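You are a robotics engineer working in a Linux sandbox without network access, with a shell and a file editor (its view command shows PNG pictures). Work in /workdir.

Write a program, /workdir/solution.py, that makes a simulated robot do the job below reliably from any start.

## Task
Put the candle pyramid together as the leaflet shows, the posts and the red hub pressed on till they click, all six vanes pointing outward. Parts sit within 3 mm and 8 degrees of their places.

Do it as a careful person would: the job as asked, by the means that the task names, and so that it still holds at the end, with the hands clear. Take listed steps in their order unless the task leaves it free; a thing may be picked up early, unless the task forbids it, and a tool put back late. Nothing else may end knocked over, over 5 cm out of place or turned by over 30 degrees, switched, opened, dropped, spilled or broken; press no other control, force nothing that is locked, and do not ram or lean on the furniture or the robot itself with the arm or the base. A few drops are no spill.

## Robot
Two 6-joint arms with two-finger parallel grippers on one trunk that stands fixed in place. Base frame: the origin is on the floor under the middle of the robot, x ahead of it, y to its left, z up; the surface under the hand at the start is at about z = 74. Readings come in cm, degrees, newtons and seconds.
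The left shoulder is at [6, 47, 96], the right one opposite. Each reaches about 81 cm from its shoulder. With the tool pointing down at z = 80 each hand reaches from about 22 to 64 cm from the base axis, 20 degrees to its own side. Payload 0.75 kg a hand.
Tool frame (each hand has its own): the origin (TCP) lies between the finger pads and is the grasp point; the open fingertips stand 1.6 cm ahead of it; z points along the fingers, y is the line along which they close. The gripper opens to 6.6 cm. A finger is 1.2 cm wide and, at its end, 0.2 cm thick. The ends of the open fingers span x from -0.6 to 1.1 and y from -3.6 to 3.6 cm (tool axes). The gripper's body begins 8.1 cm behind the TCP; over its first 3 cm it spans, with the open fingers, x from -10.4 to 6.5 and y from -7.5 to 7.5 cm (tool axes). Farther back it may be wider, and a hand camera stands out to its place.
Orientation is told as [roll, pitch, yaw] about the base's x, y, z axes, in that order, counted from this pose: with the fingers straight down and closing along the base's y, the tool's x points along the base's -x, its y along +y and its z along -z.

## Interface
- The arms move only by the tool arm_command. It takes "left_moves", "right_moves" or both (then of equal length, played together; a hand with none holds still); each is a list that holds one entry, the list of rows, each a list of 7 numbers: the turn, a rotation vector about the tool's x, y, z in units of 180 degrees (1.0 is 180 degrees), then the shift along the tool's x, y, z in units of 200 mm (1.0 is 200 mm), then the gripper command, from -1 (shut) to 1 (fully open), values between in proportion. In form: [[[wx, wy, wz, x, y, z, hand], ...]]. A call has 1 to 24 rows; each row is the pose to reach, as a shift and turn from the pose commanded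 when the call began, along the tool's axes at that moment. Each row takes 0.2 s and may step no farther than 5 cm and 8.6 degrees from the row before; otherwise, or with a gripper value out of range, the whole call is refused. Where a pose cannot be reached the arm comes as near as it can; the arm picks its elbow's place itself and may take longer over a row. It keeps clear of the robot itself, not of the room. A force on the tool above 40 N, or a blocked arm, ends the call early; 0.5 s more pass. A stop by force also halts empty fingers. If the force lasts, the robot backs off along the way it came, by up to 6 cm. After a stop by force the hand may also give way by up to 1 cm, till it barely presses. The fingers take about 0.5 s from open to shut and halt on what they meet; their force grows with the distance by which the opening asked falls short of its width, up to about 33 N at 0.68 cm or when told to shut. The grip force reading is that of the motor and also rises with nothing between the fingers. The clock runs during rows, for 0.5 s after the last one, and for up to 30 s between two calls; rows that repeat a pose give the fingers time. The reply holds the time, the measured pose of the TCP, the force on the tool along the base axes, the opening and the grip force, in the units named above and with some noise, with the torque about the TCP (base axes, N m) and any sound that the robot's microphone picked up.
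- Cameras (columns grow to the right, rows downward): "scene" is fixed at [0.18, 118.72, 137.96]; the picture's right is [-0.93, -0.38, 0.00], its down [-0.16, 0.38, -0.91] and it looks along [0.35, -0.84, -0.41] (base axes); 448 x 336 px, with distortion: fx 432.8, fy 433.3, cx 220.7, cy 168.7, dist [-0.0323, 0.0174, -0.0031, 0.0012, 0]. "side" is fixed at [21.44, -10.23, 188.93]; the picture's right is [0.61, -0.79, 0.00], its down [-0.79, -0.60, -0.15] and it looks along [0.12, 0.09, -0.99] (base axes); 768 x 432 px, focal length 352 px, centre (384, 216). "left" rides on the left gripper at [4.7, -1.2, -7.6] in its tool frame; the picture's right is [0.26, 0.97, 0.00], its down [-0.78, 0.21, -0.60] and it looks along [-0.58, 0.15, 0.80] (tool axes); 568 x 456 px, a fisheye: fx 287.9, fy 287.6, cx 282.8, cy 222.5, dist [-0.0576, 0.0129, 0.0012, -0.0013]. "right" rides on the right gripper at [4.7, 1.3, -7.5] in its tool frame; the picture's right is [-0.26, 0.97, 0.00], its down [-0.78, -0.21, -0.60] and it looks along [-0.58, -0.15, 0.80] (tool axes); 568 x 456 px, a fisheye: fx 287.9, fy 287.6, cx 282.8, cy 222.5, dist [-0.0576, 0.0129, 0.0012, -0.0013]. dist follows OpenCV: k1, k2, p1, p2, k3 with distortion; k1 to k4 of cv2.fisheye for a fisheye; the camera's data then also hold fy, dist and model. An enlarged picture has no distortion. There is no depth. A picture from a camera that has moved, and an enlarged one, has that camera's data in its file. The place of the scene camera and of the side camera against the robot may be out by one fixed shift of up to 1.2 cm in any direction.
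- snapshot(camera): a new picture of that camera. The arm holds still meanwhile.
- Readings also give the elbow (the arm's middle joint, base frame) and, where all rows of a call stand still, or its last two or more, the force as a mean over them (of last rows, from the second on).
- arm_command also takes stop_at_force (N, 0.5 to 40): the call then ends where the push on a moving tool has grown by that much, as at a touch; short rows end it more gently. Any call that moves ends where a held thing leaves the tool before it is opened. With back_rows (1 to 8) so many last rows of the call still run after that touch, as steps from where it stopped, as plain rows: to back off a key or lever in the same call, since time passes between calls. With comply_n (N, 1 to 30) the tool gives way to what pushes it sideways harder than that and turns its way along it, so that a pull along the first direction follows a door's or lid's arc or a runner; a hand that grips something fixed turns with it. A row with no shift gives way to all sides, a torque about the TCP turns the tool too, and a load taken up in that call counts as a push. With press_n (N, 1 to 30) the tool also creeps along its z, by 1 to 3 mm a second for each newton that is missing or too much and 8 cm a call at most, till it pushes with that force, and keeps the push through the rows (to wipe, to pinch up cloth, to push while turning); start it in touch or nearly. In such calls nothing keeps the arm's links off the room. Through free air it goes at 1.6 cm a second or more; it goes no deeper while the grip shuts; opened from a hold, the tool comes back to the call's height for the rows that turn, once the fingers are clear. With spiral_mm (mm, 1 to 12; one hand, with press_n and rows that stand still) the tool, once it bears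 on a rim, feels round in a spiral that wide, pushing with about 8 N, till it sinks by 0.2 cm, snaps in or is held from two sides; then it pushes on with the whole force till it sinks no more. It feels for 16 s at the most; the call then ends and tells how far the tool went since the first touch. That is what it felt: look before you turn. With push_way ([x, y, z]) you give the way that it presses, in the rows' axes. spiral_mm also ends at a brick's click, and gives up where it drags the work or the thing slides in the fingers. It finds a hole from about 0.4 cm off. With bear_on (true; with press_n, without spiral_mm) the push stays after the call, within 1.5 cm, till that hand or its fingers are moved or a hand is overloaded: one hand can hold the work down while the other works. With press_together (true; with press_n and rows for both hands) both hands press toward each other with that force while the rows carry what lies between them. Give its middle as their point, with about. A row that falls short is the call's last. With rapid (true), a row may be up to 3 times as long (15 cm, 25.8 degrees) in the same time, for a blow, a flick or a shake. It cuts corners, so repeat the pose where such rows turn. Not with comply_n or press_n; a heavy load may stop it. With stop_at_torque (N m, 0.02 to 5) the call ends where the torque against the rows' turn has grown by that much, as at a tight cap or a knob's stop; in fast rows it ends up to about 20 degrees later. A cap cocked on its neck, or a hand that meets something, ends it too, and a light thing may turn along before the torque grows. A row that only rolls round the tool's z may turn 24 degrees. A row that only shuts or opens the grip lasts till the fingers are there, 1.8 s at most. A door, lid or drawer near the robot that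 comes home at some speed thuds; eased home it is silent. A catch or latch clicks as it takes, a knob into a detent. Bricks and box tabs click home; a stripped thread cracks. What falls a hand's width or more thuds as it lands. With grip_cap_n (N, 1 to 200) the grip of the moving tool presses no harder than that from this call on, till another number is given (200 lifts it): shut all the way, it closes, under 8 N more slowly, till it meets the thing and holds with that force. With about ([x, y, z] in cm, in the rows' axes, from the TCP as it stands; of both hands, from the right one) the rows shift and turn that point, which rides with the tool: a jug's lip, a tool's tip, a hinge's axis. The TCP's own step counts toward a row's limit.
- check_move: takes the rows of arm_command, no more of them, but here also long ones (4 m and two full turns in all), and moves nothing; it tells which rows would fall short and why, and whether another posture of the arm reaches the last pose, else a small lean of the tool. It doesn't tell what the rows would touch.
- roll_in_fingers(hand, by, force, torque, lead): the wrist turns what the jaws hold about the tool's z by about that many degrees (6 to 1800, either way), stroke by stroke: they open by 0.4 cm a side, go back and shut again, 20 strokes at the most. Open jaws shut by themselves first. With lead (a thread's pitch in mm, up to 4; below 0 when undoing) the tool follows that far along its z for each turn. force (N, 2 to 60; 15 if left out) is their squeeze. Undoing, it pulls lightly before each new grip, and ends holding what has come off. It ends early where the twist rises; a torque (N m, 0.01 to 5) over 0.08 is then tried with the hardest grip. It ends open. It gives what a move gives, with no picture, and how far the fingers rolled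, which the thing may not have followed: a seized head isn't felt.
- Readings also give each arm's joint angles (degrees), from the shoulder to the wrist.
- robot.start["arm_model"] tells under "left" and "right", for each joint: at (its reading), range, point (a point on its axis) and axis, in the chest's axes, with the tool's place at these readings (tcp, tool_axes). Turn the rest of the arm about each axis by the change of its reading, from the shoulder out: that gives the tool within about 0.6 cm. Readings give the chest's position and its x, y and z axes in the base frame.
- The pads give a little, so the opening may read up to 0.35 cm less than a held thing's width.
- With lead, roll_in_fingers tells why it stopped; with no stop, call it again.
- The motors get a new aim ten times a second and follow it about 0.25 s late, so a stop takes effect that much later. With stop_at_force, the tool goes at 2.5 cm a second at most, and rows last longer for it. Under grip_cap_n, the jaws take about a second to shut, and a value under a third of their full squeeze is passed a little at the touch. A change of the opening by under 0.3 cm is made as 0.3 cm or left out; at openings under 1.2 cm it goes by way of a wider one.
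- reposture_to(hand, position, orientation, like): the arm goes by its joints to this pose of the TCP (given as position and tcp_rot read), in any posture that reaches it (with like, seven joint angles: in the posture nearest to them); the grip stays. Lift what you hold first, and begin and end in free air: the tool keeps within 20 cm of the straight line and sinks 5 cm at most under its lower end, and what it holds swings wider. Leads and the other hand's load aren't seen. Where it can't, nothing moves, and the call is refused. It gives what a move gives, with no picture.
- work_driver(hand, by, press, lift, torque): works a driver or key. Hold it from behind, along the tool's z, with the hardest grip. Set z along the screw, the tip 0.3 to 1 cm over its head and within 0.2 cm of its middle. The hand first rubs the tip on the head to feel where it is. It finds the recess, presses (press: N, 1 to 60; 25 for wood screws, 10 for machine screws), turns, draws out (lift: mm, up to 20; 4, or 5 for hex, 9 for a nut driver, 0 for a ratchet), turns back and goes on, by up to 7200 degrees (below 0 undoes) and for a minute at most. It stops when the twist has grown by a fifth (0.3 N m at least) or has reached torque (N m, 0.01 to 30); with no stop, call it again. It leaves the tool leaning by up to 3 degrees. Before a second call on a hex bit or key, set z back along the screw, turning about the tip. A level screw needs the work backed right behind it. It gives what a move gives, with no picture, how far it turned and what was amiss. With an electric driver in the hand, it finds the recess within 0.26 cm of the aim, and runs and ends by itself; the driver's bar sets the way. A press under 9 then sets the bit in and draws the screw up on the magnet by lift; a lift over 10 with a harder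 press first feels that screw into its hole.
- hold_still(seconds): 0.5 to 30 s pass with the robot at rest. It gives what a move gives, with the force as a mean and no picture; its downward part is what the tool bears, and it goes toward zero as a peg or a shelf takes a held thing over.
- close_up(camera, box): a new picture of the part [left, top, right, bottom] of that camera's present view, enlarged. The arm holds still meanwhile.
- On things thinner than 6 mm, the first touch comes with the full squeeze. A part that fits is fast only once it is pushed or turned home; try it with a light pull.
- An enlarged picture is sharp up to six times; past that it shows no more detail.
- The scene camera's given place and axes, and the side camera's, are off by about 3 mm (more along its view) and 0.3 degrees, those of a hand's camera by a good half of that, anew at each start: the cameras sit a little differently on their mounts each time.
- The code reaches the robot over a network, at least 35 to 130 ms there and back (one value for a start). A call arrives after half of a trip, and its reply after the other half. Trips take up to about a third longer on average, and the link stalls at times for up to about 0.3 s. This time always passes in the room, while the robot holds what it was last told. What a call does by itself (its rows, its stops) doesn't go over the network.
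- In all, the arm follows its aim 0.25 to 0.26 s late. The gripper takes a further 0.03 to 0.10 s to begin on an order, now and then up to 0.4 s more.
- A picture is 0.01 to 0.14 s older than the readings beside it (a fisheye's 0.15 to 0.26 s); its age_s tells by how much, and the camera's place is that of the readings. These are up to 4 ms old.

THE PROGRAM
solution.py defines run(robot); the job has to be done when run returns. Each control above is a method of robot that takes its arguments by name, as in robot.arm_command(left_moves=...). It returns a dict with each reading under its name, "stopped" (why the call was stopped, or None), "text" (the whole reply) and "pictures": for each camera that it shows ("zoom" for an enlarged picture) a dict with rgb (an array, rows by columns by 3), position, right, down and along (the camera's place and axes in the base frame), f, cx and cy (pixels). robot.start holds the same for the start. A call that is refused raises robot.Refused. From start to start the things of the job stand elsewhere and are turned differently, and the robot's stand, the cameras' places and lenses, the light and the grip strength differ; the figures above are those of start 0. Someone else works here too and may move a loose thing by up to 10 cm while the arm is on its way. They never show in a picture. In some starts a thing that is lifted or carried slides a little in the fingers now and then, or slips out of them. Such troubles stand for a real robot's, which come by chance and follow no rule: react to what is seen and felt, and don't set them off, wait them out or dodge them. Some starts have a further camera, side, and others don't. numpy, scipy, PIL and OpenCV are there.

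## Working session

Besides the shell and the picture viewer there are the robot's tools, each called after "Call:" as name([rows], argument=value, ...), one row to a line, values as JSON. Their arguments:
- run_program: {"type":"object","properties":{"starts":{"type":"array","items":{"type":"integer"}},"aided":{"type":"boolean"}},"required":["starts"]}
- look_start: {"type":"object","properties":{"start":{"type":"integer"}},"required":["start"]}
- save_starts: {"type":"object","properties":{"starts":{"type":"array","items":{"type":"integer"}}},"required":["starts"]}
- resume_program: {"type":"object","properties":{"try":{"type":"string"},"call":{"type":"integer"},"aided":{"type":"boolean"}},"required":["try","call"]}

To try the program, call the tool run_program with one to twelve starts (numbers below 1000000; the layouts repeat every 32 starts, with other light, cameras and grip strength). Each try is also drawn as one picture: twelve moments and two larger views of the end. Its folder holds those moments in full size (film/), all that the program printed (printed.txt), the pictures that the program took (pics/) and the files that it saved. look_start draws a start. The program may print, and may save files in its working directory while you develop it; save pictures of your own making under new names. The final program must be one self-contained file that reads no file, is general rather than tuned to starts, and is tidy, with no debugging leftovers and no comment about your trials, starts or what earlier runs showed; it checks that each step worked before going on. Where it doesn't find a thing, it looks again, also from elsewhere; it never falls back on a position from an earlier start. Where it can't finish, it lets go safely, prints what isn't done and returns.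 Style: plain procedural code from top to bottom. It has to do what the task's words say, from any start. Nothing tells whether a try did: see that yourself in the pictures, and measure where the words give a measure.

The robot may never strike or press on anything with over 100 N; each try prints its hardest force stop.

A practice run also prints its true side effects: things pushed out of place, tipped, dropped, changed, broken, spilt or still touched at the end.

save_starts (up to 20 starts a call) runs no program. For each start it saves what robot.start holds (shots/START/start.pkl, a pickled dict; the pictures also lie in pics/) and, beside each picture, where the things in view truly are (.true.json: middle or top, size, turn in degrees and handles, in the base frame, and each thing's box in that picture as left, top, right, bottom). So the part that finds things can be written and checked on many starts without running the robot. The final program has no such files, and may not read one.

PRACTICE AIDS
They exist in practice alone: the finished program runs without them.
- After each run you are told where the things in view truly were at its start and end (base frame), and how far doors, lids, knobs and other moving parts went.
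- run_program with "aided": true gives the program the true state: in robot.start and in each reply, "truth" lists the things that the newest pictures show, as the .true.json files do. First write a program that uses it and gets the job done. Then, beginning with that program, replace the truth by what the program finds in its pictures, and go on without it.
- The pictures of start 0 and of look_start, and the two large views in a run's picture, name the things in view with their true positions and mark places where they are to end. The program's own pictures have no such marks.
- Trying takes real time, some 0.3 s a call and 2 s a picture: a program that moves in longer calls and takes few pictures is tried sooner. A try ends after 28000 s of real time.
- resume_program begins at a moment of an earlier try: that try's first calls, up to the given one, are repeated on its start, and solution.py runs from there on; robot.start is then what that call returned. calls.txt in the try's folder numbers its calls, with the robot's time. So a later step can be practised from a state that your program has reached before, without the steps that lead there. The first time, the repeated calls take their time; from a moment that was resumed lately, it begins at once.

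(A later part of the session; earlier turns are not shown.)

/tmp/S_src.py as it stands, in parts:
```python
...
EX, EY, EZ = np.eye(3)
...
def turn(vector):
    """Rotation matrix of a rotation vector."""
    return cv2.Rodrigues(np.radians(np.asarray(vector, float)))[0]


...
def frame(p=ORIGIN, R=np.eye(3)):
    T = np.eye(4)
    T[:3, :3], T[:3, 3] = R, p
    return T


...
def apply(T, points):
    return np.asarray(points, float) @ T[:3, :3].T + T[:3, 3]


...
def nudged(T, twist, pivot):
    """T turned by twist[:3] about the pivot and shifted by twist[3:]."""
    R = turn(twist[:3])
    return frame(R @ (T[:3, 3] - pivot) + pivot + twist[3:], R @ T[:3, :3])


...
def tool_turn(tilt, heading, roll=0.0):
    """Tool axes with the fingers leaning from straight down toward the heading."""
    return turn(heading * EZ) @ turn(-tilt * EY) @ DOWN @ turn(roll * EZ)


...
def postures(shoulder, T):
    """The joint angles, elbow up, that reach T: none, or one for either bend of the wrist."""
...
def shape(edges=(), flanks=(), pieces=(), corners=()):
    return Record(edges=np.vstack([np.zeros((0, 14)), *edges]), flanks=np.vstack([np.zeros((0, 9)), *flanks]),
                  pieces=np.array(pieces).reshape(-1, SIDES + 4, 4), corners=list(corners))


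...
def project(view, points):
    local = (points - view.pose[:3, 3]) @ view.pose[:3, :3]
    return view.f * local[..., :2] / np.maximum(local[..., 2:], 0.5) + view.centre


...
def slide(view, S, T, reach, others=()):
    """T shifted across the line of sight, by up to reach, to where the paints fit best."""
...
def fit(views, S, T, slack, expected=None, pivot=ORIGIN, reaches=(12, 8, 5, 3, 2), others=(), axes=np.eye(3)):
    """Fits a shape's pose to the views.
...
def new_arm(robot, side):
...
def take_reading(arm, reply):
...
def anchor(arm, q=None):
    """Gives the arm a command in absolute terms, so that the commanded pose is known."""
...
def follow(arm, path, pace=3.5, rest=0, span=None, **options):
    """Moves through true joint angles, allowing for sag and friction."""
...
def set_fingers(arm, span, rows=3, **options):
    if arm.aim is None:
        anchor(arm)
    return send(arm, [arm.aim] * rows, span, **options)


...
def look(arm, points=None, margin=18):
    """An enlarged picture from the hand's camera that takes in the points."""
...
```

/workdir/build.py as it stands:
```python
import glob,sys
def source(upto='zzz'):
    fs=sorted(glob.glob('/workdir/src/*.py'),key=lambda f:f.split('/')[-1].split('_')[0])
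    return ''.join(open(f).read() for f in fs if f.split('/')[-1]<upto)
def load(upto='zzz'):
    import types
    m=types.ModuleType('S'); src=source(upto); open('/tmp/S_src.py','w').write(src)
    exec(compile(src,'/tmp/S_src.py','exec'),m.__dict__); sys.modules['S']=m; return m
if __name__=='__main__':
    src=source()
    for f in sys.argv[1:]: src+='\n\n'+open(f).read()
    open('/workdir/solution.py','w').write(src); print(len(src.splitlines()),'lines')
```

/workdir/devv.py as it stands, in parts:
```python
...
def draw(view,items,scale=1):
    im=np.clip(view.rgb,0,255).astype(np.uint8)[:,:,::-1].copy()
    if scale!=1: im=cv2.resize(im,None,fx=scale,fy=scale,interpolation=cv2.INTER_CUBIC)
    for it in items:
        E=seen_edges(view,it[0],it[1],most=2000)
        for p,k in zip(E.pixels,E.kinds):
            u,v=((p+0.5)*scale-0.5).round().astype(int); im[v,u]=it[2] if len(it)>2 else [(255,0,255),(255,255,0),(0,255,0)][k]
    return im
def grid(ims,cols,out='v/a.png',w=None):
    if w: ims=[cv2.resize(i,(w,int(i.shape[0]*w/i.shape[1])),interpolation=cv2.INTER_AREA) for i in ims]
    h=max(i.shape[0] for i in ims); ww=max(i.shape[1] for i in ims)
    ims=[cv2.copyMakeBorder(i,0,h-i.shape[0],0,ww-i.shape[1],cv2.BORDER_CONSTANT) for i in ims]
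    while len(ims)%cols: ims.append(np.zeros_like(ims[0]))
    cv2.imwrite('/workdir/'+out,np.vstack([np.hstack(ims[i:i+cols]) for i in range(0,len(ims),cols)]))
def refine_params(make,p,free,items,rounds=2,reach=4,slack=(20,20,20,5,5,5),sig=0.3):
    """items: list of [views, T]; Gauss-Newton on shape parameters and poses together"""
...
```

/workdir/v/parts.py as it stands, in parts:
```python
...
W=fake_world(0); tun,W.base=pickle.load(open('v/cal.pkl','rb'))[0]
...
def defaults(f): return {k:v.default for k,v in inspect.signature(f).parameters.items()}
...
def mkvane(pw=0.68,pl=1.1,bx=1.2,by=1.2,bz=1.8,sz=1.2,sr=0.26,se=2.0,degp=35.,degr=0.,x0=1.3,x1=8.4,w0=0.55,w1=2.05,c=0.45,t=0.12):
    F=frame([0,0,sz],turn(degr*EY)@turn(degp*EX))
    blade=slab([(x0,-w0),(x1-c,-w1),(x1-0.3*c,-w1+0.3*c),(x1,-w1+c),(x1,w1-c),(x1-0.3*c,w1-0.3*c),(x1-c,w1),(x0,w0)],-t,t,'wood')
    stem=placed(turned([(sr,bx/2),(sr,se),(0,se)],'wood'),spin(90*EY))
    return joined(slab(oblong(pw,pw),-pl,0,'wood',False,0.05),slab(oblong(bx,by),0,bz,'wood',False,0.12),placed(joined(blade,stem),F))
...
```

View /workdir/v/a.png

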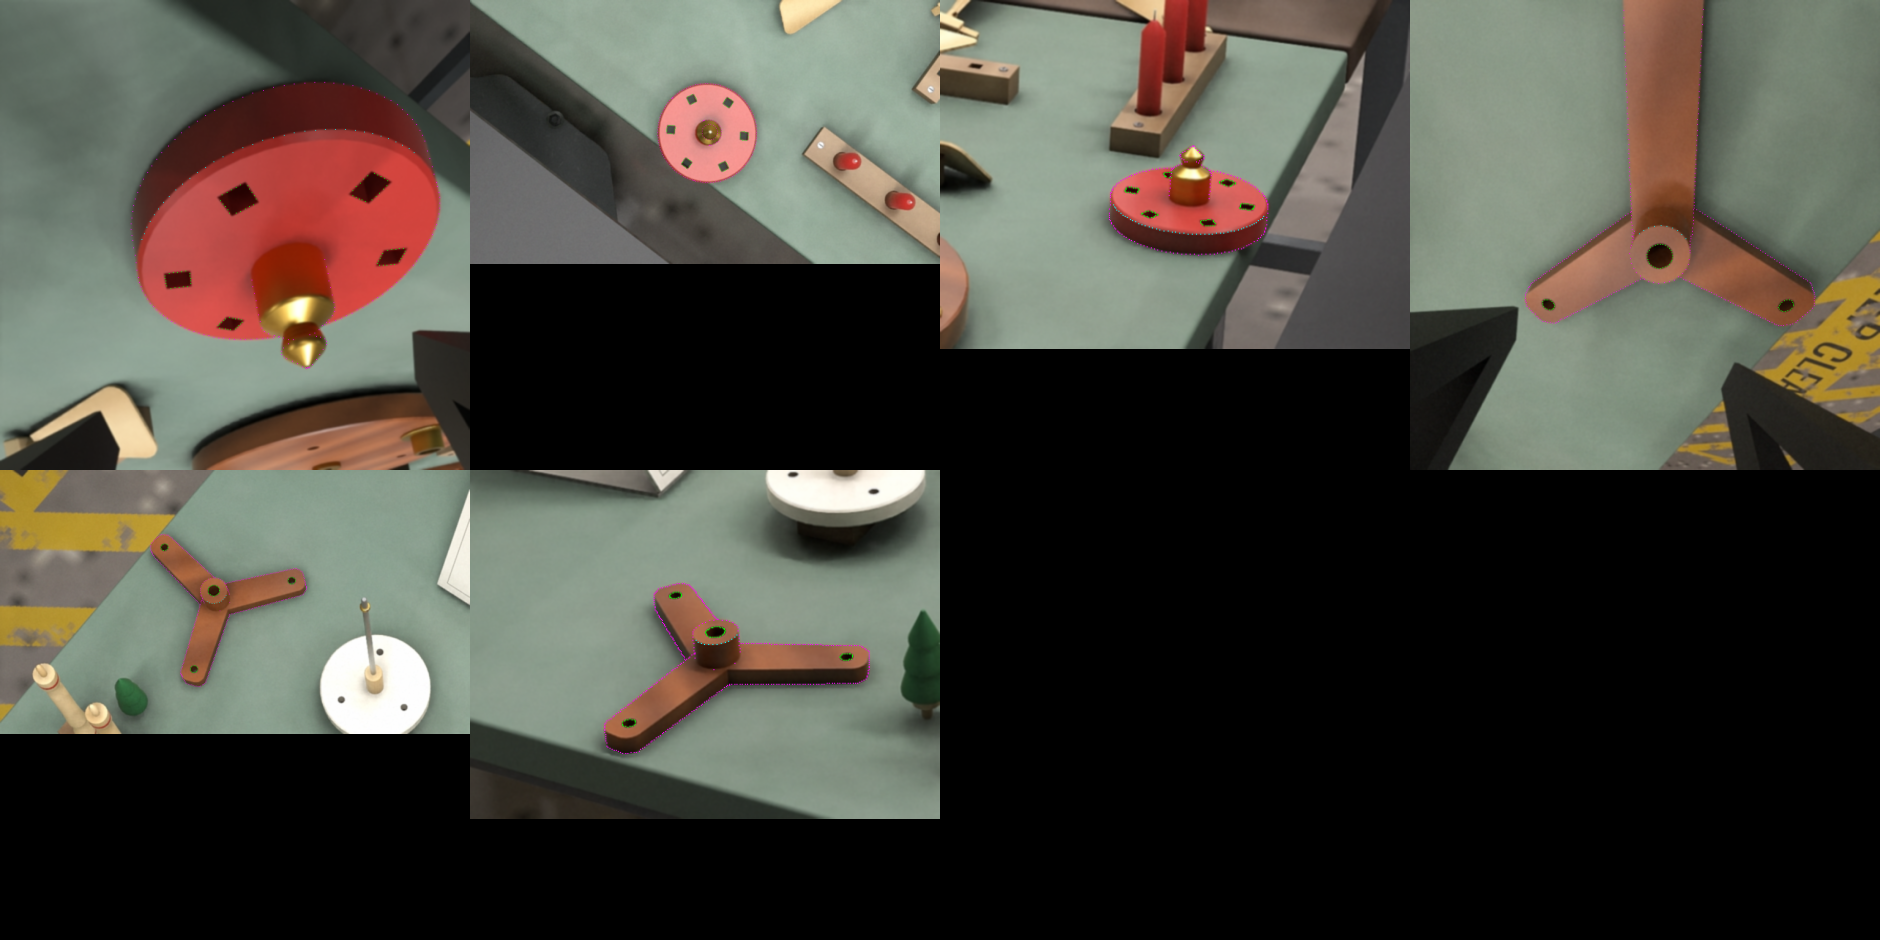

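View /workdir/v/b.png

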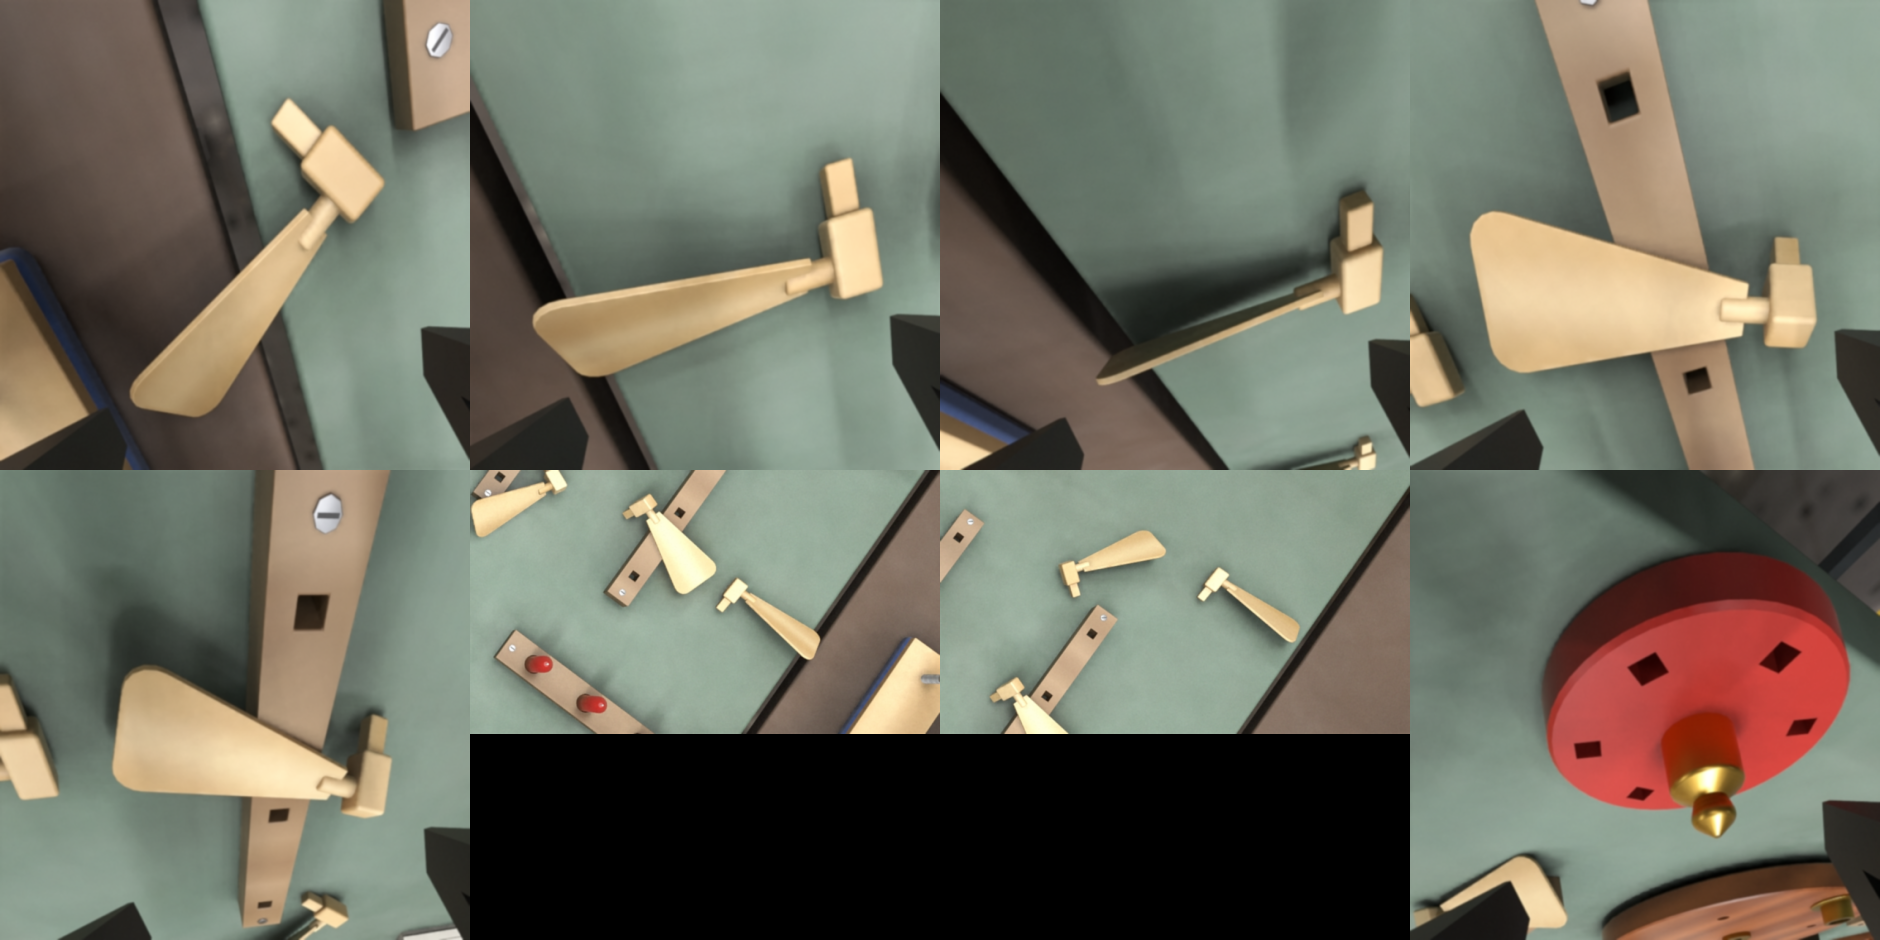

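```bash
cd /workdir && cat > v/t1.py <<'E'
from parts import *
tr={33:([37.3,-45.5,75.1],-57,76),35:([49,-40.6,75.1],-92,76),37:([49,-40.6,75.1],-92,76),39:([49.1,-29.4,75.4],-108,33),41:([49.1,-29.4,75.4],-108,33)}
for degp in (35,-35):
    M=mkvane(degp=degp); out=[]
    for k,(c,y,t) in tr.items():
        best=None
        for roll in (t,-t):
            R=turn(y*EZ)@turn(roll*EX); T=frame(c-R@[3.9,0,0.7],R)
            T=slide(V[k],M,T,1.5); f=fit([V[k]],M,T,(10,10,10,1,1,1),pivot=np.array([3,0,1.]),reaches=(25,20,14,10,8,6,5))
            if best is None or f.score>best[0]: best=(f.score,roll,f.pose)
        out.append((k,*best))
    print(degp,[(k,round(s,2),r) for k,s,r,_ in out])
    if degp==35: o1=out
    else: o2=out
sg,out=max([(35,o1),(-35,o2)],key=lambda x:sum(o[1] for o in x[1]))
p={**defaults(mkvane),'degp':float(sg)}
items=[[[V[k]],T,(10,10,10,1,1,1)] for k,s,r,T in out]
for i,reach in enumerate((14,10,8,5,4)): p=refine_params(mkvane,p,[k for k in p if k not in('pl',)] if i<0 else list(p),items,reach=reach,sig=0.15)
M=mkvane(**p)
for it in items: print(it[1][:3,3],it[1][:3,0],it[1][:3,2])
grid([draw(it[0][0],[(M,it[1],(255,0,0))]) for it in items],3,w=568)
E
./py v/t1.py
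```

```text
35 [(33, np.float64(0.59), -76), (35, np.float64(0.61), -76), (37, np.float64(0.58), -76), (39, np.float64(0.39), -33), (41, np.float64(0.56), -33)]
-35 [(33, np.float64(0.52), -76), (35, np.float64(0.53), -76), (37, np.float64(0.36), 76), (39, np.float64(0.44), 33), (41, np.float64(0.45), -33)]
score 0.79 min 0.70 pw=0.664(0.013) pl=1.201(0.021) bx=1.132(0.019) by=1.084(0.032) bz=1.941(0.029) sz=1.174(0.020) sr=0.345(0.009) se=1.844(0.035) degp=30.750(0.653) degr=-0.559(0.300) x0=1.206(0.023) x1=8.368(0.116) w0=0.705(0.015) w1=2.114(0.031) c=0.726(0.021) t=0.084(0.010)
score 0.83 min 0.74 pw=0.661(0.013) pl=1.200(0.021) bx=1.135(0.020) by=1.076(0.033) bz=1.946(0.030) sz=1.171(0.020) sr=0.348(0.009) se=1.838(0.035) degp=30.396(0.663) degr=-0.573(0.311) x0=1.204(0.022) x1=8.369(0.116) w0=0.702(0.015) w1=2.117(0.031) c=0.731(0.021) t=0.092(0.010)
score 0.83 min 0.74 pw=0.661(0.013) pl=1.201(0.021) bx=1.136(0.020) by=1.076(0.033) bz=1.946(0.030) sz=1.170(0.020) sr=0.345(0.009) se=1.834(0.035) degp=30.513(0.669) degr=-0.542(0.315) x0=1.204(0.023) x1=8.370(0.116) w0=0.700(0.015) w1=2.118(0.031) c=0.731(0.021) t=0.093(0.010)
score 0.84 min 0.74 pw=0.663(0.013) pl=1.200(0.022) bx=1.138(0.020) by=1.077(0.034) bz=1.947(0.030) sz=1.171(0.020) sr=0.342(0.009) se=1.834(0.037) degp=30.847(0.687) degr=-0.425(0.325) x0=1.203(0.023) x1=8.371(0.116) w0=0.695(0.015) w1=2.117(0.031) c=0.730(0.022) t=0.093(0.011)
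score 0.84 min 0.75 pw=0.663(0.013) pl=1.199(0.022) bx=1.140(0.020) by=1.078(0.034) bz=1.948(0.030) sz=1.172(0.020) sr=0.341(0.009) se=1.833(0.038) degp=31.034(0.696) degr=-0.383(0.330) x0=1.202(0.023) x1=8.372(0.116) w0=0.693(0.015) w1=2.117(0.031) c=0.731(0.022) t=0.093(0.011)
[ 34.84 -42.45  74.64] [ 0.54 -0.84  0.08] [0.8  0.54 0.27]
[ 48.67 -36.57  74.62] [-0.04 -1.    0.07] [ 0.96 -0.02  0.27]
[ 48.72 -36.59  74.59] [-0.04 -1.    0.08] [ 0.96 -0.02  0.26]
[ 50.09 -25.46  75.11] [-0.31 -0.95 -0.06] [ 0.5  -0.22  0.84]
[ 50.08 -25.53  75.11] [-0.31 -0.95 -0.06] [ 0.48 -0.21  0.85]
```

View /workdir/v/a.png

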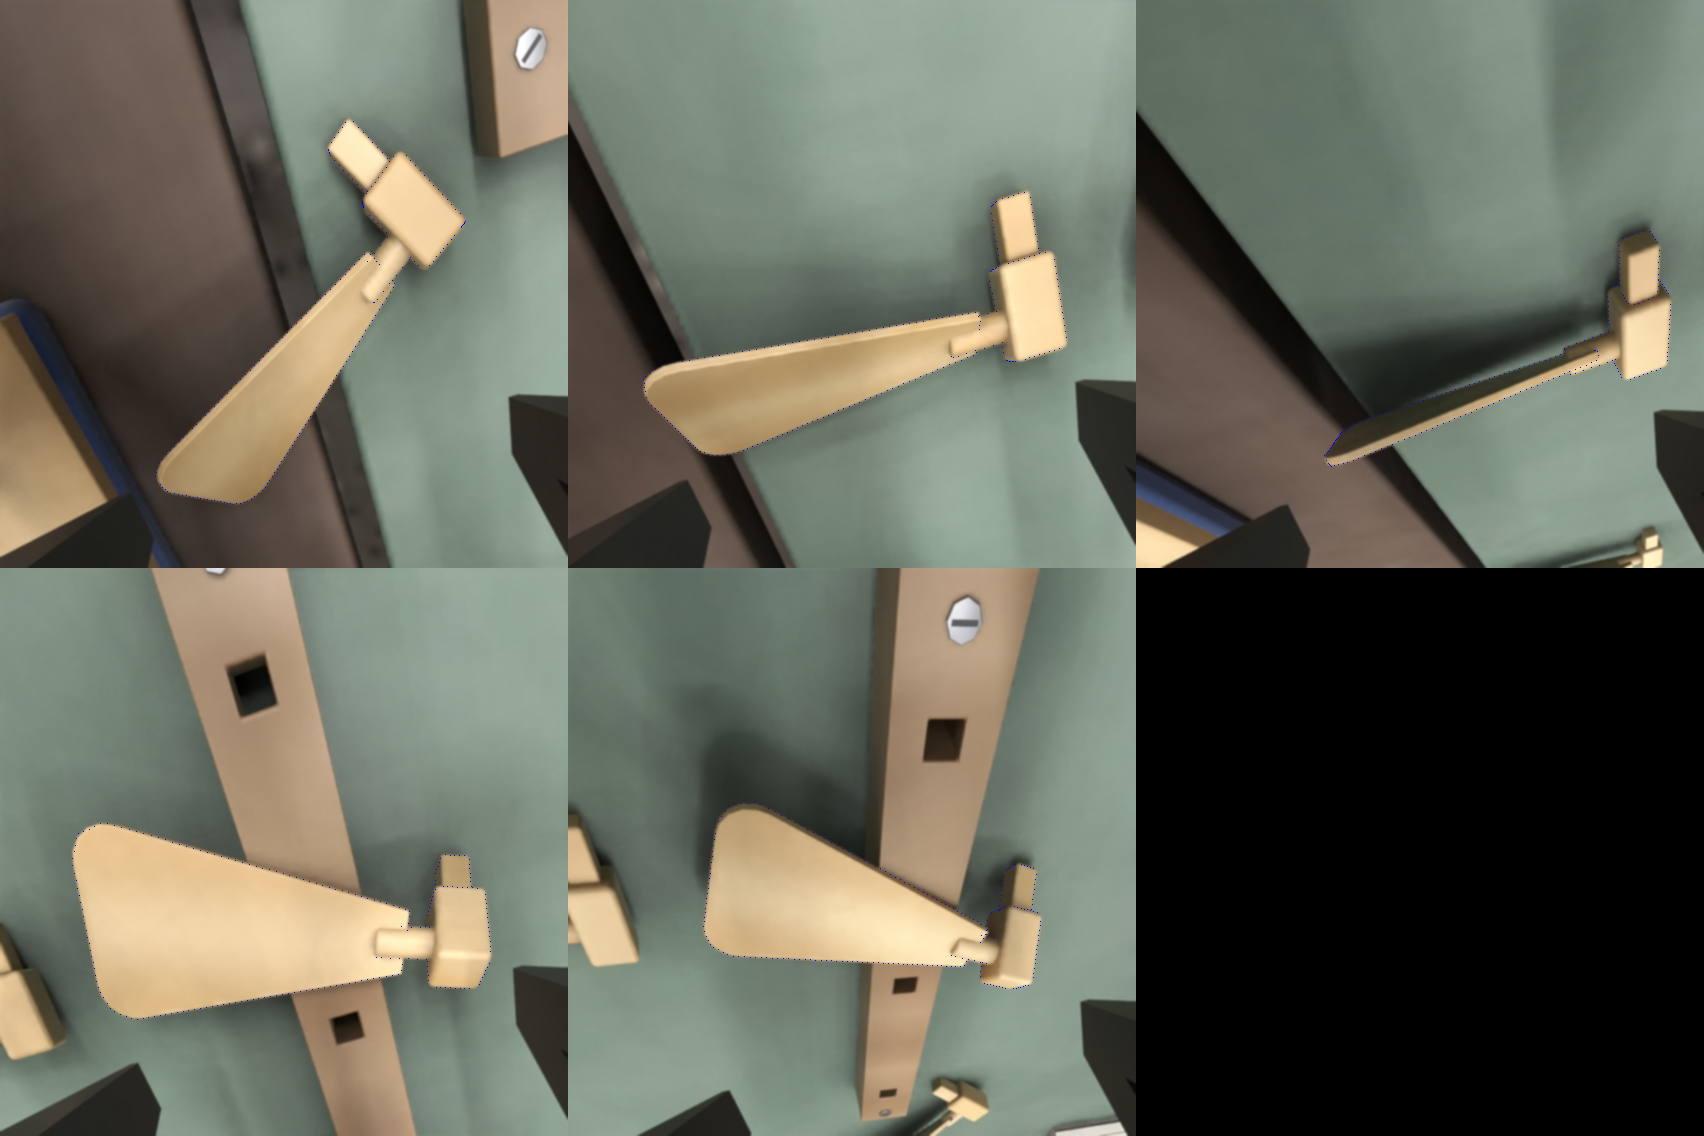

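```bash
cd /workdir && ls v/l3 v/*.py | head -60 | tr '\n' ' '; cat v/exp3.py | head -50; cat > v/t1.py <<'E'
from devv import *
L=pickle.load(open('v/log3.pkl','rb'))
for i,e in enumerate(L): print(i,[x if isinstance(x,str) else type(x).__name__ for x in e])
E
./py v/t1.py | head -40
```

```text
v/cal0.py v/col.py v/d6.py v/devlog.py v/dump.py v/exp6.py v/fitbase.py v/fr.py v/fr2.py v/fr3.py v/kin1.py v/kin2.py v/m1.py v/mont.py v/parts.py v/t1.py  v/l3: 00_right_grip.png 01_scene_grip.png 02_left_grip.png 03_right_grip.png 04_scene_grip.png 05_left_grip.png 06_right_grip.png 07_scene_grip.png 08_left_grip.png 09_right_grip.png 10_scene_grip.png 11_left_grip.png 0 ['grip', 'right', 'dict', 'dict']
1 ['grip', 'scene', 'dict', 'dict']
2 ['grip', 'left', 'dict', 'dict']
3 ['grip', 'right', 'dict', 'dict']
4 ['grip', 'scene', 'dict', 'dict']
5 ['grip', 'left', 'dict', 'dict']
6 ['grip', 'right', 'dict', 'dict']
7 ['grip', 'scene', 'dict', 'dict']
8 ['grip', 'left', 'dict', 'dict']
9 ['grip', 'right', 'dict', 'dict']
10 ['grip', 'scene', 'dict', 'dict']
11 ['grip', 'left', 'dict', 'dict']cat: v/exp3.py: No such file or directory
```

```bash
cd /workdir && cat > v/t1.py <<'E'
from parts import *
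L=pickle.load(open('v/log3.pkl','rb'))
ims=[]
for i in (0,3,6,9,1,4):
    _,cam,p,r=L[i]
    print(i,cam,p.get('model'),p['f'],r['left']['left_position'],r['left']['left_tcp_rot'],r['left']['left_opening'])
    ims.append(p['rgb'][:,:,::-1])
grid([np.clip(255*(i/255.)**0.6,0,255).astype(np.uint8) for i in ims],3,w=568)
E
./py v/t1.py
```

```text
0 right None 357.8 [43.41, 1.53, 99.92] [0.7, -9.2, -48.2] 6.6
3 right None 357.8 [43.3, 1.42, 100.09] [-9.3, -0.8, 41.2] 6.6
6 right None 357.8 [43.23, 1.36, 100.08] [-9.2, -0.6, 41.5] 0.0
9 right None 357.8 [43.26, 1.31, 99.45] [8.8, 0.6, -138.1] 1.61
1 scene None 1309.9 [43.41, 1.53, 99.92] [0.7, -9.2, -48.2] 6.6
4 scene None 1309.9 [43.3, 1.42, 100.09] [-9.3, -0.8, 41.2] 6.6
```

View /workdir/v/a.png

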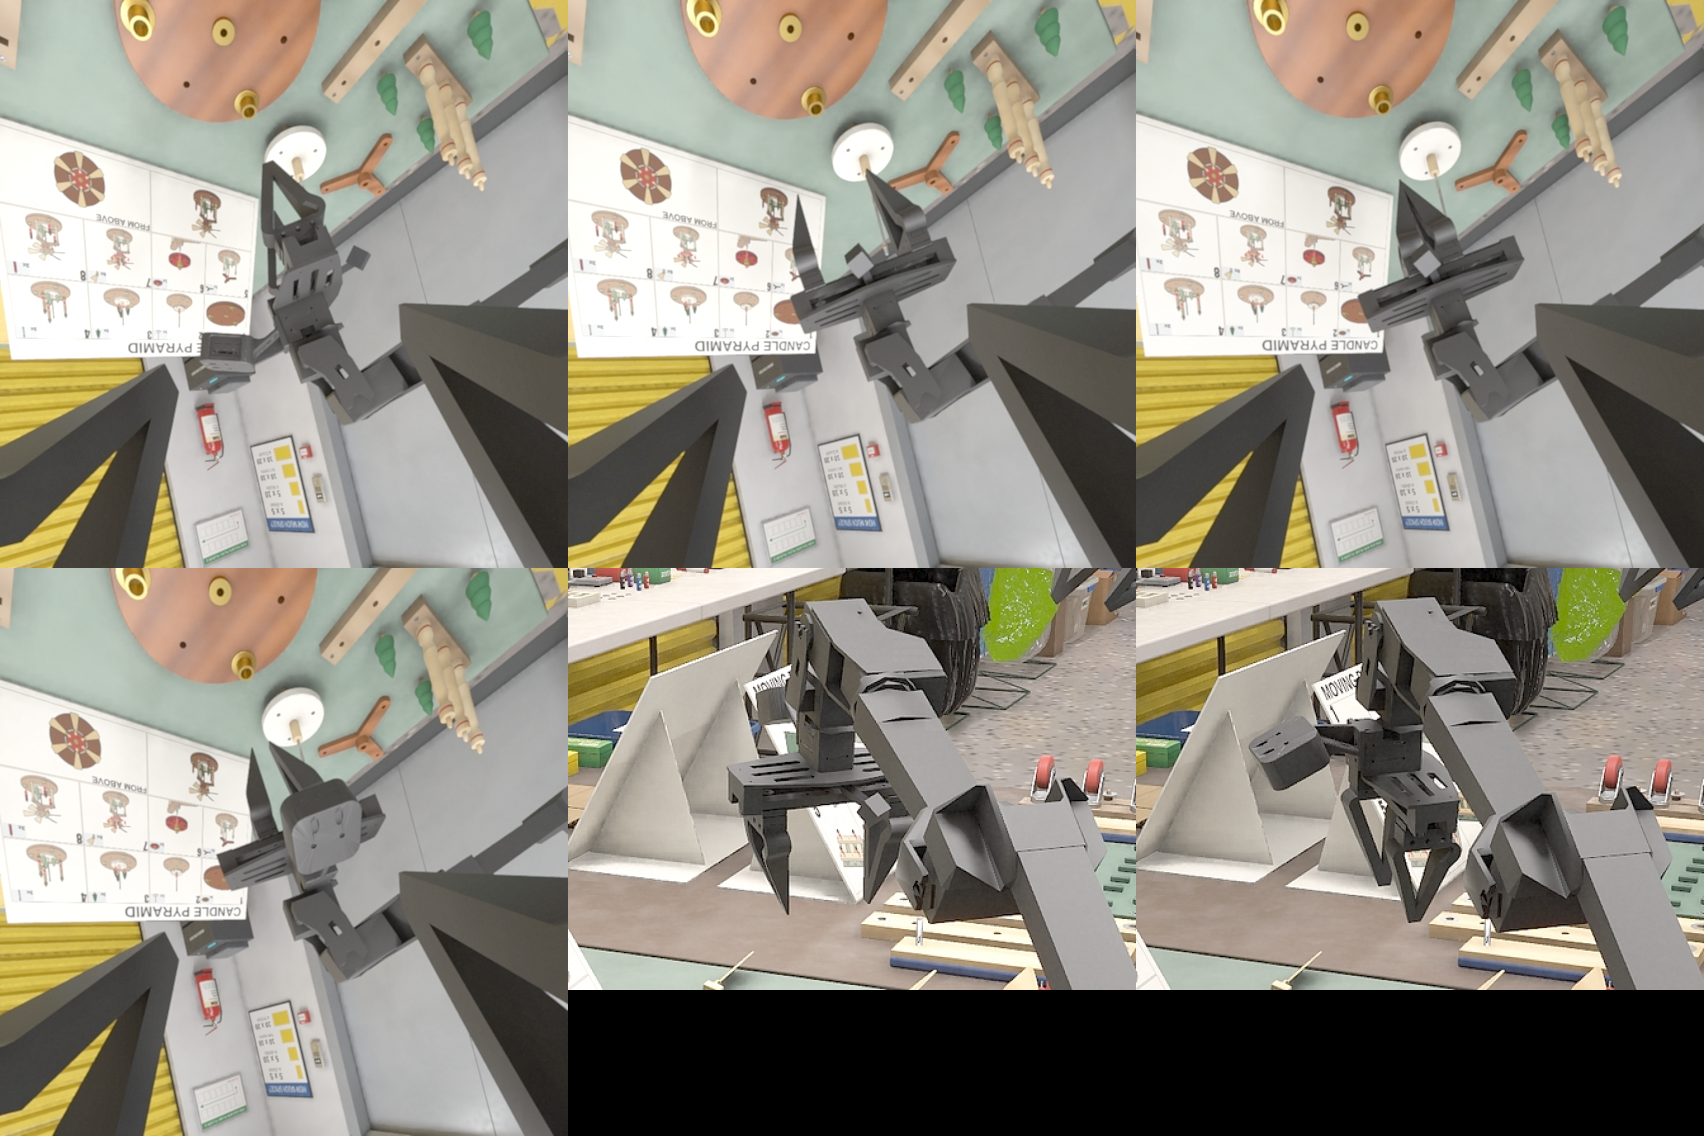

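```bash
cd /workdir && cat > v/exp7.py <<'E'
np.set_printoptions(precision=2,suppress=True,linewidth=170)
def run(robot):
    import pickle
    L,R=new_arm(robot,'left'),new_arm(robot,'right'); log=[]
    tun,_=pickle.load(open('/workdir/v/cal.pkl','rb'))[0]
    for k,a in enumerate((L,R)): a.offsets=tun[12*k:12*k+6]; a.mount=nudged(a.given_mount,tun[12*k+6:12*k+12],a.given_mount[:3,3]); take_reading(a,robot.start); anchor(a)
    def go(a,T,**k):
        q=min(postures(a.shoulder,T),key=lambda q:abs(q[3])); s=follow(a,[q],rest=2,**k)
        if s: print(s)
    def shot(a,name,pts=None,m=18):
        v=look(a,pts,m); v.maps={}; v.arm=None; v.rgb=v.rgb.astype(np.uint8); log.append((name,a.side,v,{b.side:(b.pose,b.opening,b.q) for b in (L,R)}))
    go(R,frame([30,-52,106],tool_turn(0,0)))
    for a in (R,L):
        go(a,frame([42,-18 if a is R else 18,104],tool_turn(10,40 if a is R else -40)))
        for span in (6.6,4.5,3,2,1,0):
            set_fingers(a,span,5); shot(a,'own',apply(a.pose,[[0,0,-3]]),165); shot(a,'tips',apply(a.pose,[[0,3.6,1.6],[0,-3.6,1.6],[0,0,-1]]),25)
        set_fingers(a,6.6,4)
        if a is R: go(R,frame([30,-52,106],tool_turn(0,0)))
    for roll in (-135,-90,-45,0,45,90,135):
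        go(L,frame([46,-6,100],tool_turn(90,-50,roll)))
        c=apply(L.pose,[0,0,-5]); Rt=tool_turn(0,40); cam=frame(R=Rt)@R.mount
        if roll==-135: go(R,frame(c-28*cam[:3,2]-cam[:3,3],Rt))
        shot(R,'whole',apply(L.pose,[[0,0,3],[0,0,-22],[0,8,-10],[0,-8,-10],[-11,0,-12]]),15); shot(R,'fingers',apply(L.pose,[[0,4,2],[0,-4,2],[0,5,-9],[0,-5,-9],[4,0,-8],[-4,0,-8]]),8)
    pickle.dump(log,open('/workdir/v/log7.pkl','wb'))
E
python3 build.py v/exp7.py
```

```text
702 lines
```

Call:
run_program(starts=[0])

```text
start 0: the program crashed; ended at 48 s after 45 calls; force stops 0; side effects: none; picture: runs/012_start0/film.png
truly, at the start (base frame, cm): pyramid base middle [46.3, 4.2, 75.9], turned -7.0 degrees; turntable middle [55.0, 23.2, 84.2], turned -90.0 degrees; fir tree middle [29.5, 32.2, 77.4], turned 118.0 degrees; candle middle [33.5, -26.3, 77.7], turned -90.0 degrees; fir tree middle [40.9, 40.5, 77.4], turned -98.0 degrees; candle middle [33.5, -31.8, 77.7], turned -90.0 degrees; fir tree middle [40.3, 27.7, 77.4], turned 133.0 degrees; candle middle [33.5, -37.3, 77.7], turned -90.0 degrees; three-armed crown middle [55.0, 39.9, 75.3], turned -38.0 degrees; vane middle [49.1, -29.4, 75.4], turned -108.0 degrees; vane middle [44.6, -16.3, 75.1], turned 153.0 degrees; vane middle [49.0, -40.6, 75.1], turned -92.0 degrees; vane middle [37.3, -45.5, 75.1], turned -57.0 degrees; vane middle [65.6, -26.7, 75.1], turned -35.0 degrees; vane middle [69.6, -38.9, 75.1], turned -92.0 degrees; post middle [36.0, 41.7, 82.4], turned -90.0 degrees
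truly, at the end (base frame, cm): pyramid base middle [46.3, 4.2, 75.9], turned -7.0 degrees; turntable middle [55.0, 23.2, 84.2], turned -90.0 degrees; fir tree middle [29.5, 32.2, 77.4], turned 118.0 degrees; candle middle [33.5, -26.3, 77.7], turned -90.0 degrees; fir tree middle [40.9, 40.5, 77.4], turned -98.0 degrees; candle middle [33.5, -31.8, 77.7], turned -90.0 degrees; fir tree middle [40.3, 27.7, 77.4], turned 133.0 degrees; candle middle [33.5, -37.3, 77.7], turned -90.0 degrees; three-armed crown middle [55.0, 39.9, 75.3], turned -38.0 degrees; vane middle [49.1, -29.4, 75.4], turned -108.0 degrees; vane middle [44.6, -16.3, 75.1], turned 153.0 degrees; vane middle [49.0, -40.6, 75.1], turned -92.0 degrees; vane middle [37.3, -45.5, 75.1], turned -57.0 degrees; vane middle [65.6, -26.7, 75.1], turned -35.0 degrees; vane middle [69.6, -38.9, 75.1], turned -92.0 degrees; post middle [36.0, 41.7, 82.4], turned -90.0 degrees
Traceback (most recent call last):
  File "solution.py", line 700, in run
    if roll==-135: go(R,frame(c-28*cam[:3,2]-cam[:3,3],Rt))
                   ~~^^^^^^^^^^^^^^^^^^^^^^^^^^^^^^^^^^^^^^
  File "solution.py", line 686, in go
    q=min(postures(a.shoulder,T),key=lambda q:abs(q[3])); s=follow(a,[q],rest=2,**k)
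ValueError: min() iterable argument is empty
```

```bash
cd /workdir && sed -i 's/frame(\[46,-6,100\],tool_turn(90,-50,roll))/frame([44,-8,93],tool_turn(88,-55,roll))/; s/Rt=tool_turn(0,40)/Rt=tool_turn(8,35)/; s/c-28\*cam/c-26*cam/; s/for roll in (-135,-90,-45,0,45,90,135)/for roll in (-135,-90,-45,0,45,90,135)/' v/exp7.py && python3 build.py v/exp7.py && cat > v/t1.py <<'E'
from parts import *
L,R=W.arms.values()
T=frame([44,-8,93],tool_turn(88,-55,0)); print(postures(L.shoulder,T))
c=apply(T,[0,0,-5]); Rt=tool_turn(8,35); cam=frame(R=Rt)@R.mount; T=frame(c-26*cam[:3,2]-cam[:3,3],Rt); print(T,postures(R.shoulder,T))
E
./py v/t1.py
```

```text
702 lines
[array([-55.54,  42.82,  89.67,  -0.84, -40.48,   0.62])]
[[ -0.81  -0.57   0.11  29.5 ]
 [ -0.57   0.82   0.08  -8.48]
 [ -0.14   0.    -0.99 104.81]
 [  0.     0.     0.     1.  ]] [array([60.1 , 13.03, 75.57, -3.4 , 84.16, 25.24])]
```

Call:
run_program(starts=[0])

```text
start 0: the program ran to its end; ended at 66 s after 66 calls; force stops 0; side effects: none; picture: runs/013_start0/film.png
truly, at the start (base frame, cm): pyramid base middle [46.3, 4.2, 75.9], turned -7.0 degrees; turntable middle [55.0, 23.2, 84.2], turned -90.0 degrees; fir tree middle [29.5, 32.2, 77.4], turned 118.0 degrees; candle middle [33.5, -26.3, 77.7], turned -90.0 degrees; fir tree middle [40.9, 40.5, 77.4], turned -98.0 degrees; candle middle [33.5, -31.8, 77.7], turned -90.0 degrees; fir tree middle [40.3, 27.7, 77.4], turned 133.0 degrees; candle middle [33.5, -37.3, 77.7], turned -90.0 degrees; three-armed crown middle [55.0, 39.9, 75.3], turned -38.0 degrees; vane middle [49.1, -29.4, 75.4], turned -108.0 degrees; vane middle [44.6, -16.3, 75.1], turned 153.0 degrees; vane middle [49.0, -40.6, 75.1], turned -92.0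 degrees; vane middle [37.3, -45.5, 75.1], turned -57.0 degrees; vane middle [65.6, -26.7, 75.1], turned -35.0 degrees; vane middle [69.6, -38.9, 75.1], turned -92.0 degrees; post middle [36.0, 41.7, 82.4], turned -90.0 degrees
truly, at the end (base frame, cm): pyramid base middle [46.3, 4.2, 75.9], turned -7.0 degrees; turntable middle [55.0, 23.2, 84.2], turned -90.0 degrees; fir tree middle [29.5, 32.2, 77.4], turned 118.0 degrees; candle middle [33.5, -26.3, 77.7], turned -90.0 degrees; fir tree middle [40.9, 40.5, 77.4], turned -98.0 degrees; candle middle [33.5, -31.8, 77.7], turned -90.0 degrees; fir tree middle [40.3, 27.7, 77.4], turned 133.0 degrees; candle middle [33.5, -37.3, 77.7], turned -90.0 degrees; three-armed crown middle [55.0, 39.9, 75.3], turned -38.0 degrees; vane middle [49.1, -29.4, 75.4], turned -108.0 degrees; vane middle [44.6, -16.3, 75.1], turned 153.0 degrees; vane middle [49.0, -40.6, 75.1], turned -92.0 degrees; vane middle [37.3, -45.5, 75.1], turned -57.0 degrees; vane middle [65.6, -26.7, 75.1], turned -35.0 degrees; vane middle [69.6, -38.9, 75.1], turned -92.0 degrees; post middle [36.0, 41.7, 82.4], turned -90.0 degrees
```

```bash
cd /workdir && cat > v/t1.py <<'E'
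from devv import *
L=pickle.load(open('v/log7.pkl','rb'))
g=lambda i:np.clip(255*(i[:,:,::-1]/255.)**0.6,0,255).astype(np.uint8)
grid([g(e[2].rgb) for e in L[24:]][::2]+[g(L[k][2].rgb) for k in (0,4,10,12,22)],4,w=400)
E
./py v/t1.py
```

```text
(no output)
```

View /workdir/v/a.png

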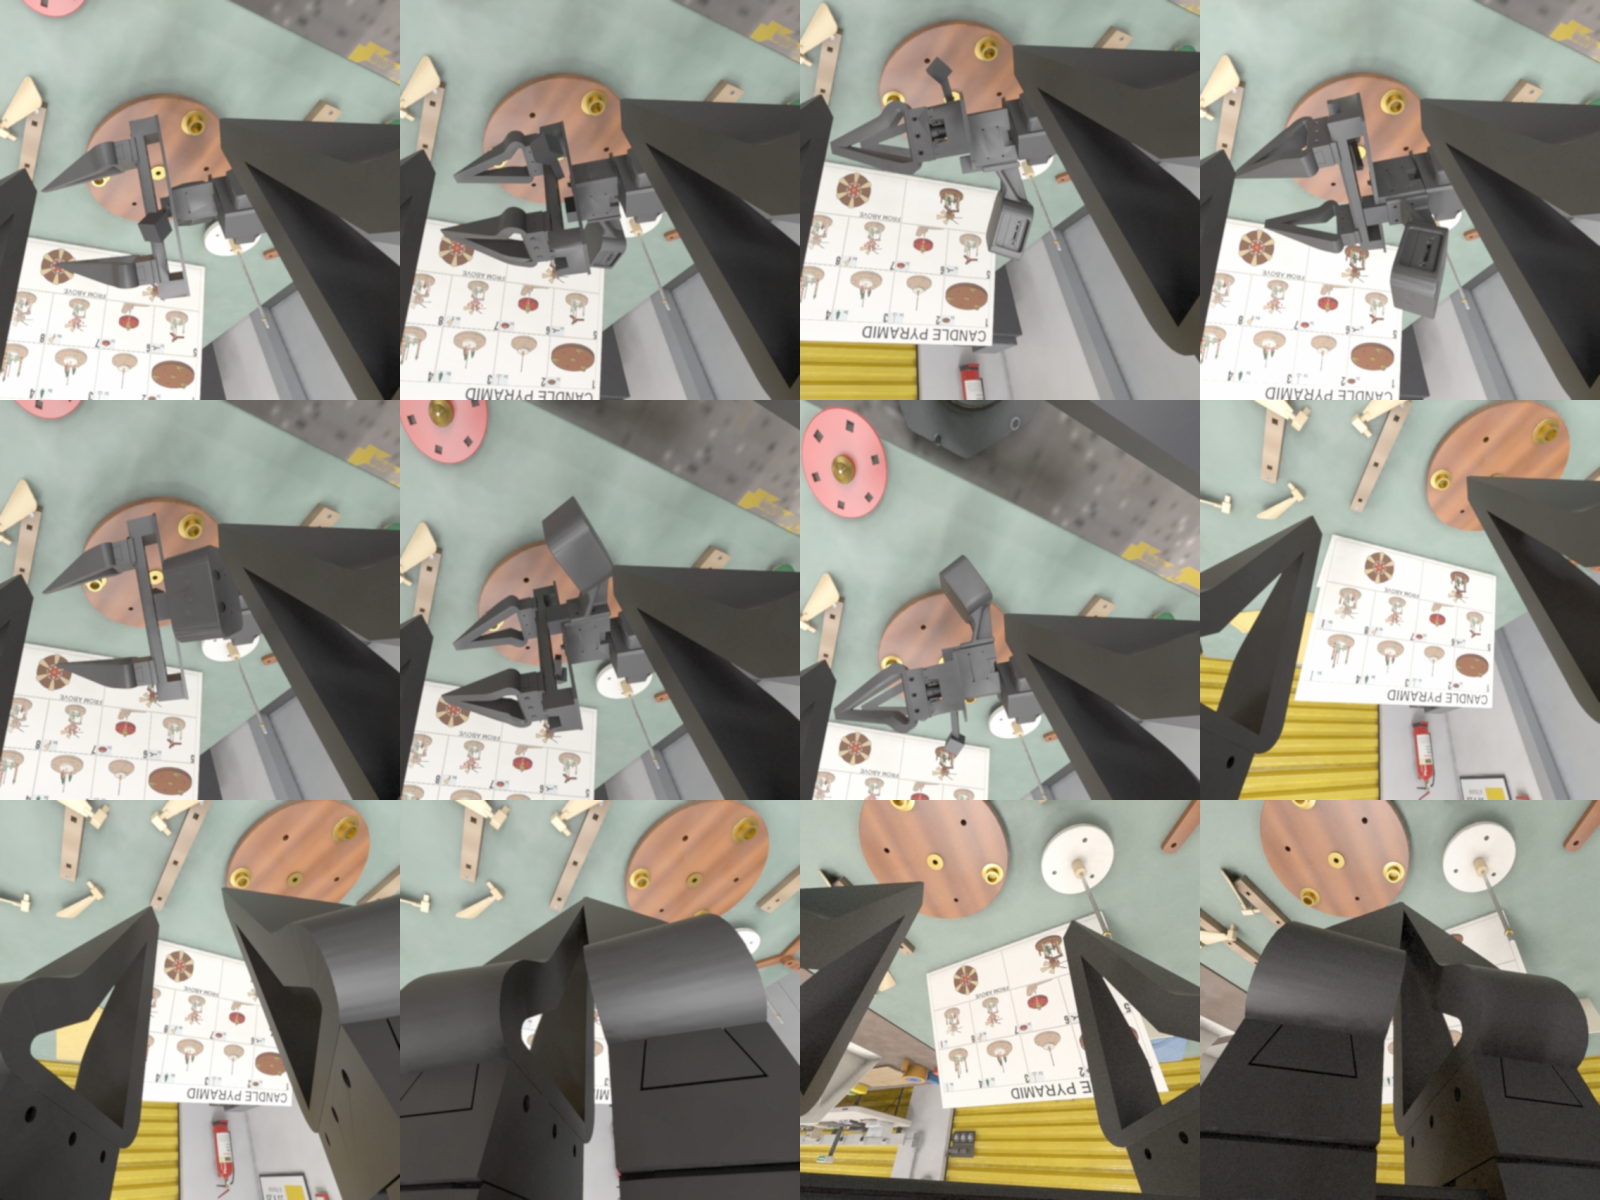

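```bash
cd /workdir && cat > v/carve.py <<'E'
from devv import *
L=pickle.load(open('v/log7.pkl','rb'))
def carve(lo,hi,st,views):
    ax=[np.arange(l,h,st)+st/2 for l,h in zip(lo,hi)]; P=np.stack(np.meshgrid(*ax,indexing='ij'),-1).reshape(-1,3); keep=np.ones(len(P),bool)
    for n,side,v,ps in views:
        im=v.rgb.astype(float); dark=(im.max(2)<88)&(im.max(2)-im.min(2)<14)|(im.max(2)<45); dark=cv2.morphologyEx(dark.astype(np.uint8),cv2.MORPH_CLOSE,np.ones((3,3)))
        idx=np.nonzero(keep)[0]; px=project(v,apply(ps['left'][0],P[idx])).round().astype(int); ins=np.all((px>=0)&(px<568),1)
        keep[idx[ins][dark[px[ins,1],px[ins,0]]==0]]=False
    return keep.reshape([len(a) for a in ax])
def plot(M,lo,hi,sc):
    im=cv2.resize((255-M.astype(np.uint8)*140),(int((hi[1]-lo[1])*sc),int((hi[0]-lo[0])*sc)),interpolation=cv2.INTER_NEAREST); im=cv2.cvtColor(im,cv2.COLOR_GRAY2BGR)
    for a in range(int(lo[0]),int(hi[0])+1):
        y=int((a-lo[0])*sc); im[min(y,len(im)-1),::2]=(0,0,255) if a%5==0 else (255,150,0); cv2.putText(im,str(a),(0,y),0,0.35,(0,0,0))
    for a in range(int(lo[1]),int(hi[1])+1):
        x=int((a-lo[1])*sc); im[::2,min(x,im.shape[1]-1)]=(0,0,255) if a%5==0 else (255,150,0); cv2.putText(im,str(a),(x,10),0,0.35,(0,0,0))
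    return im
K=carve((-12,-9,-20),(8,9,3),0.15,L[24:]); F=carve((-4,-8,-9),(4,8,3),0.06,L[24:])
grid([plot(K.any(1),(-12,-20),(8,3),30),plot(K.any(0),(-9,-20),(9,3),30),plot(F[:,:133].any(1),(-4,-9),(4,3),57),plot(F[:,133:].any(1),(-4,-9),(4,3),57),plot(F.any(0)[133:],(0,-9),(8,3),57),plot(F.any(0)[:133],(-8,-9),(0,3),57)],2)
E
./py v/carve.py
```

```text
(no output)
```

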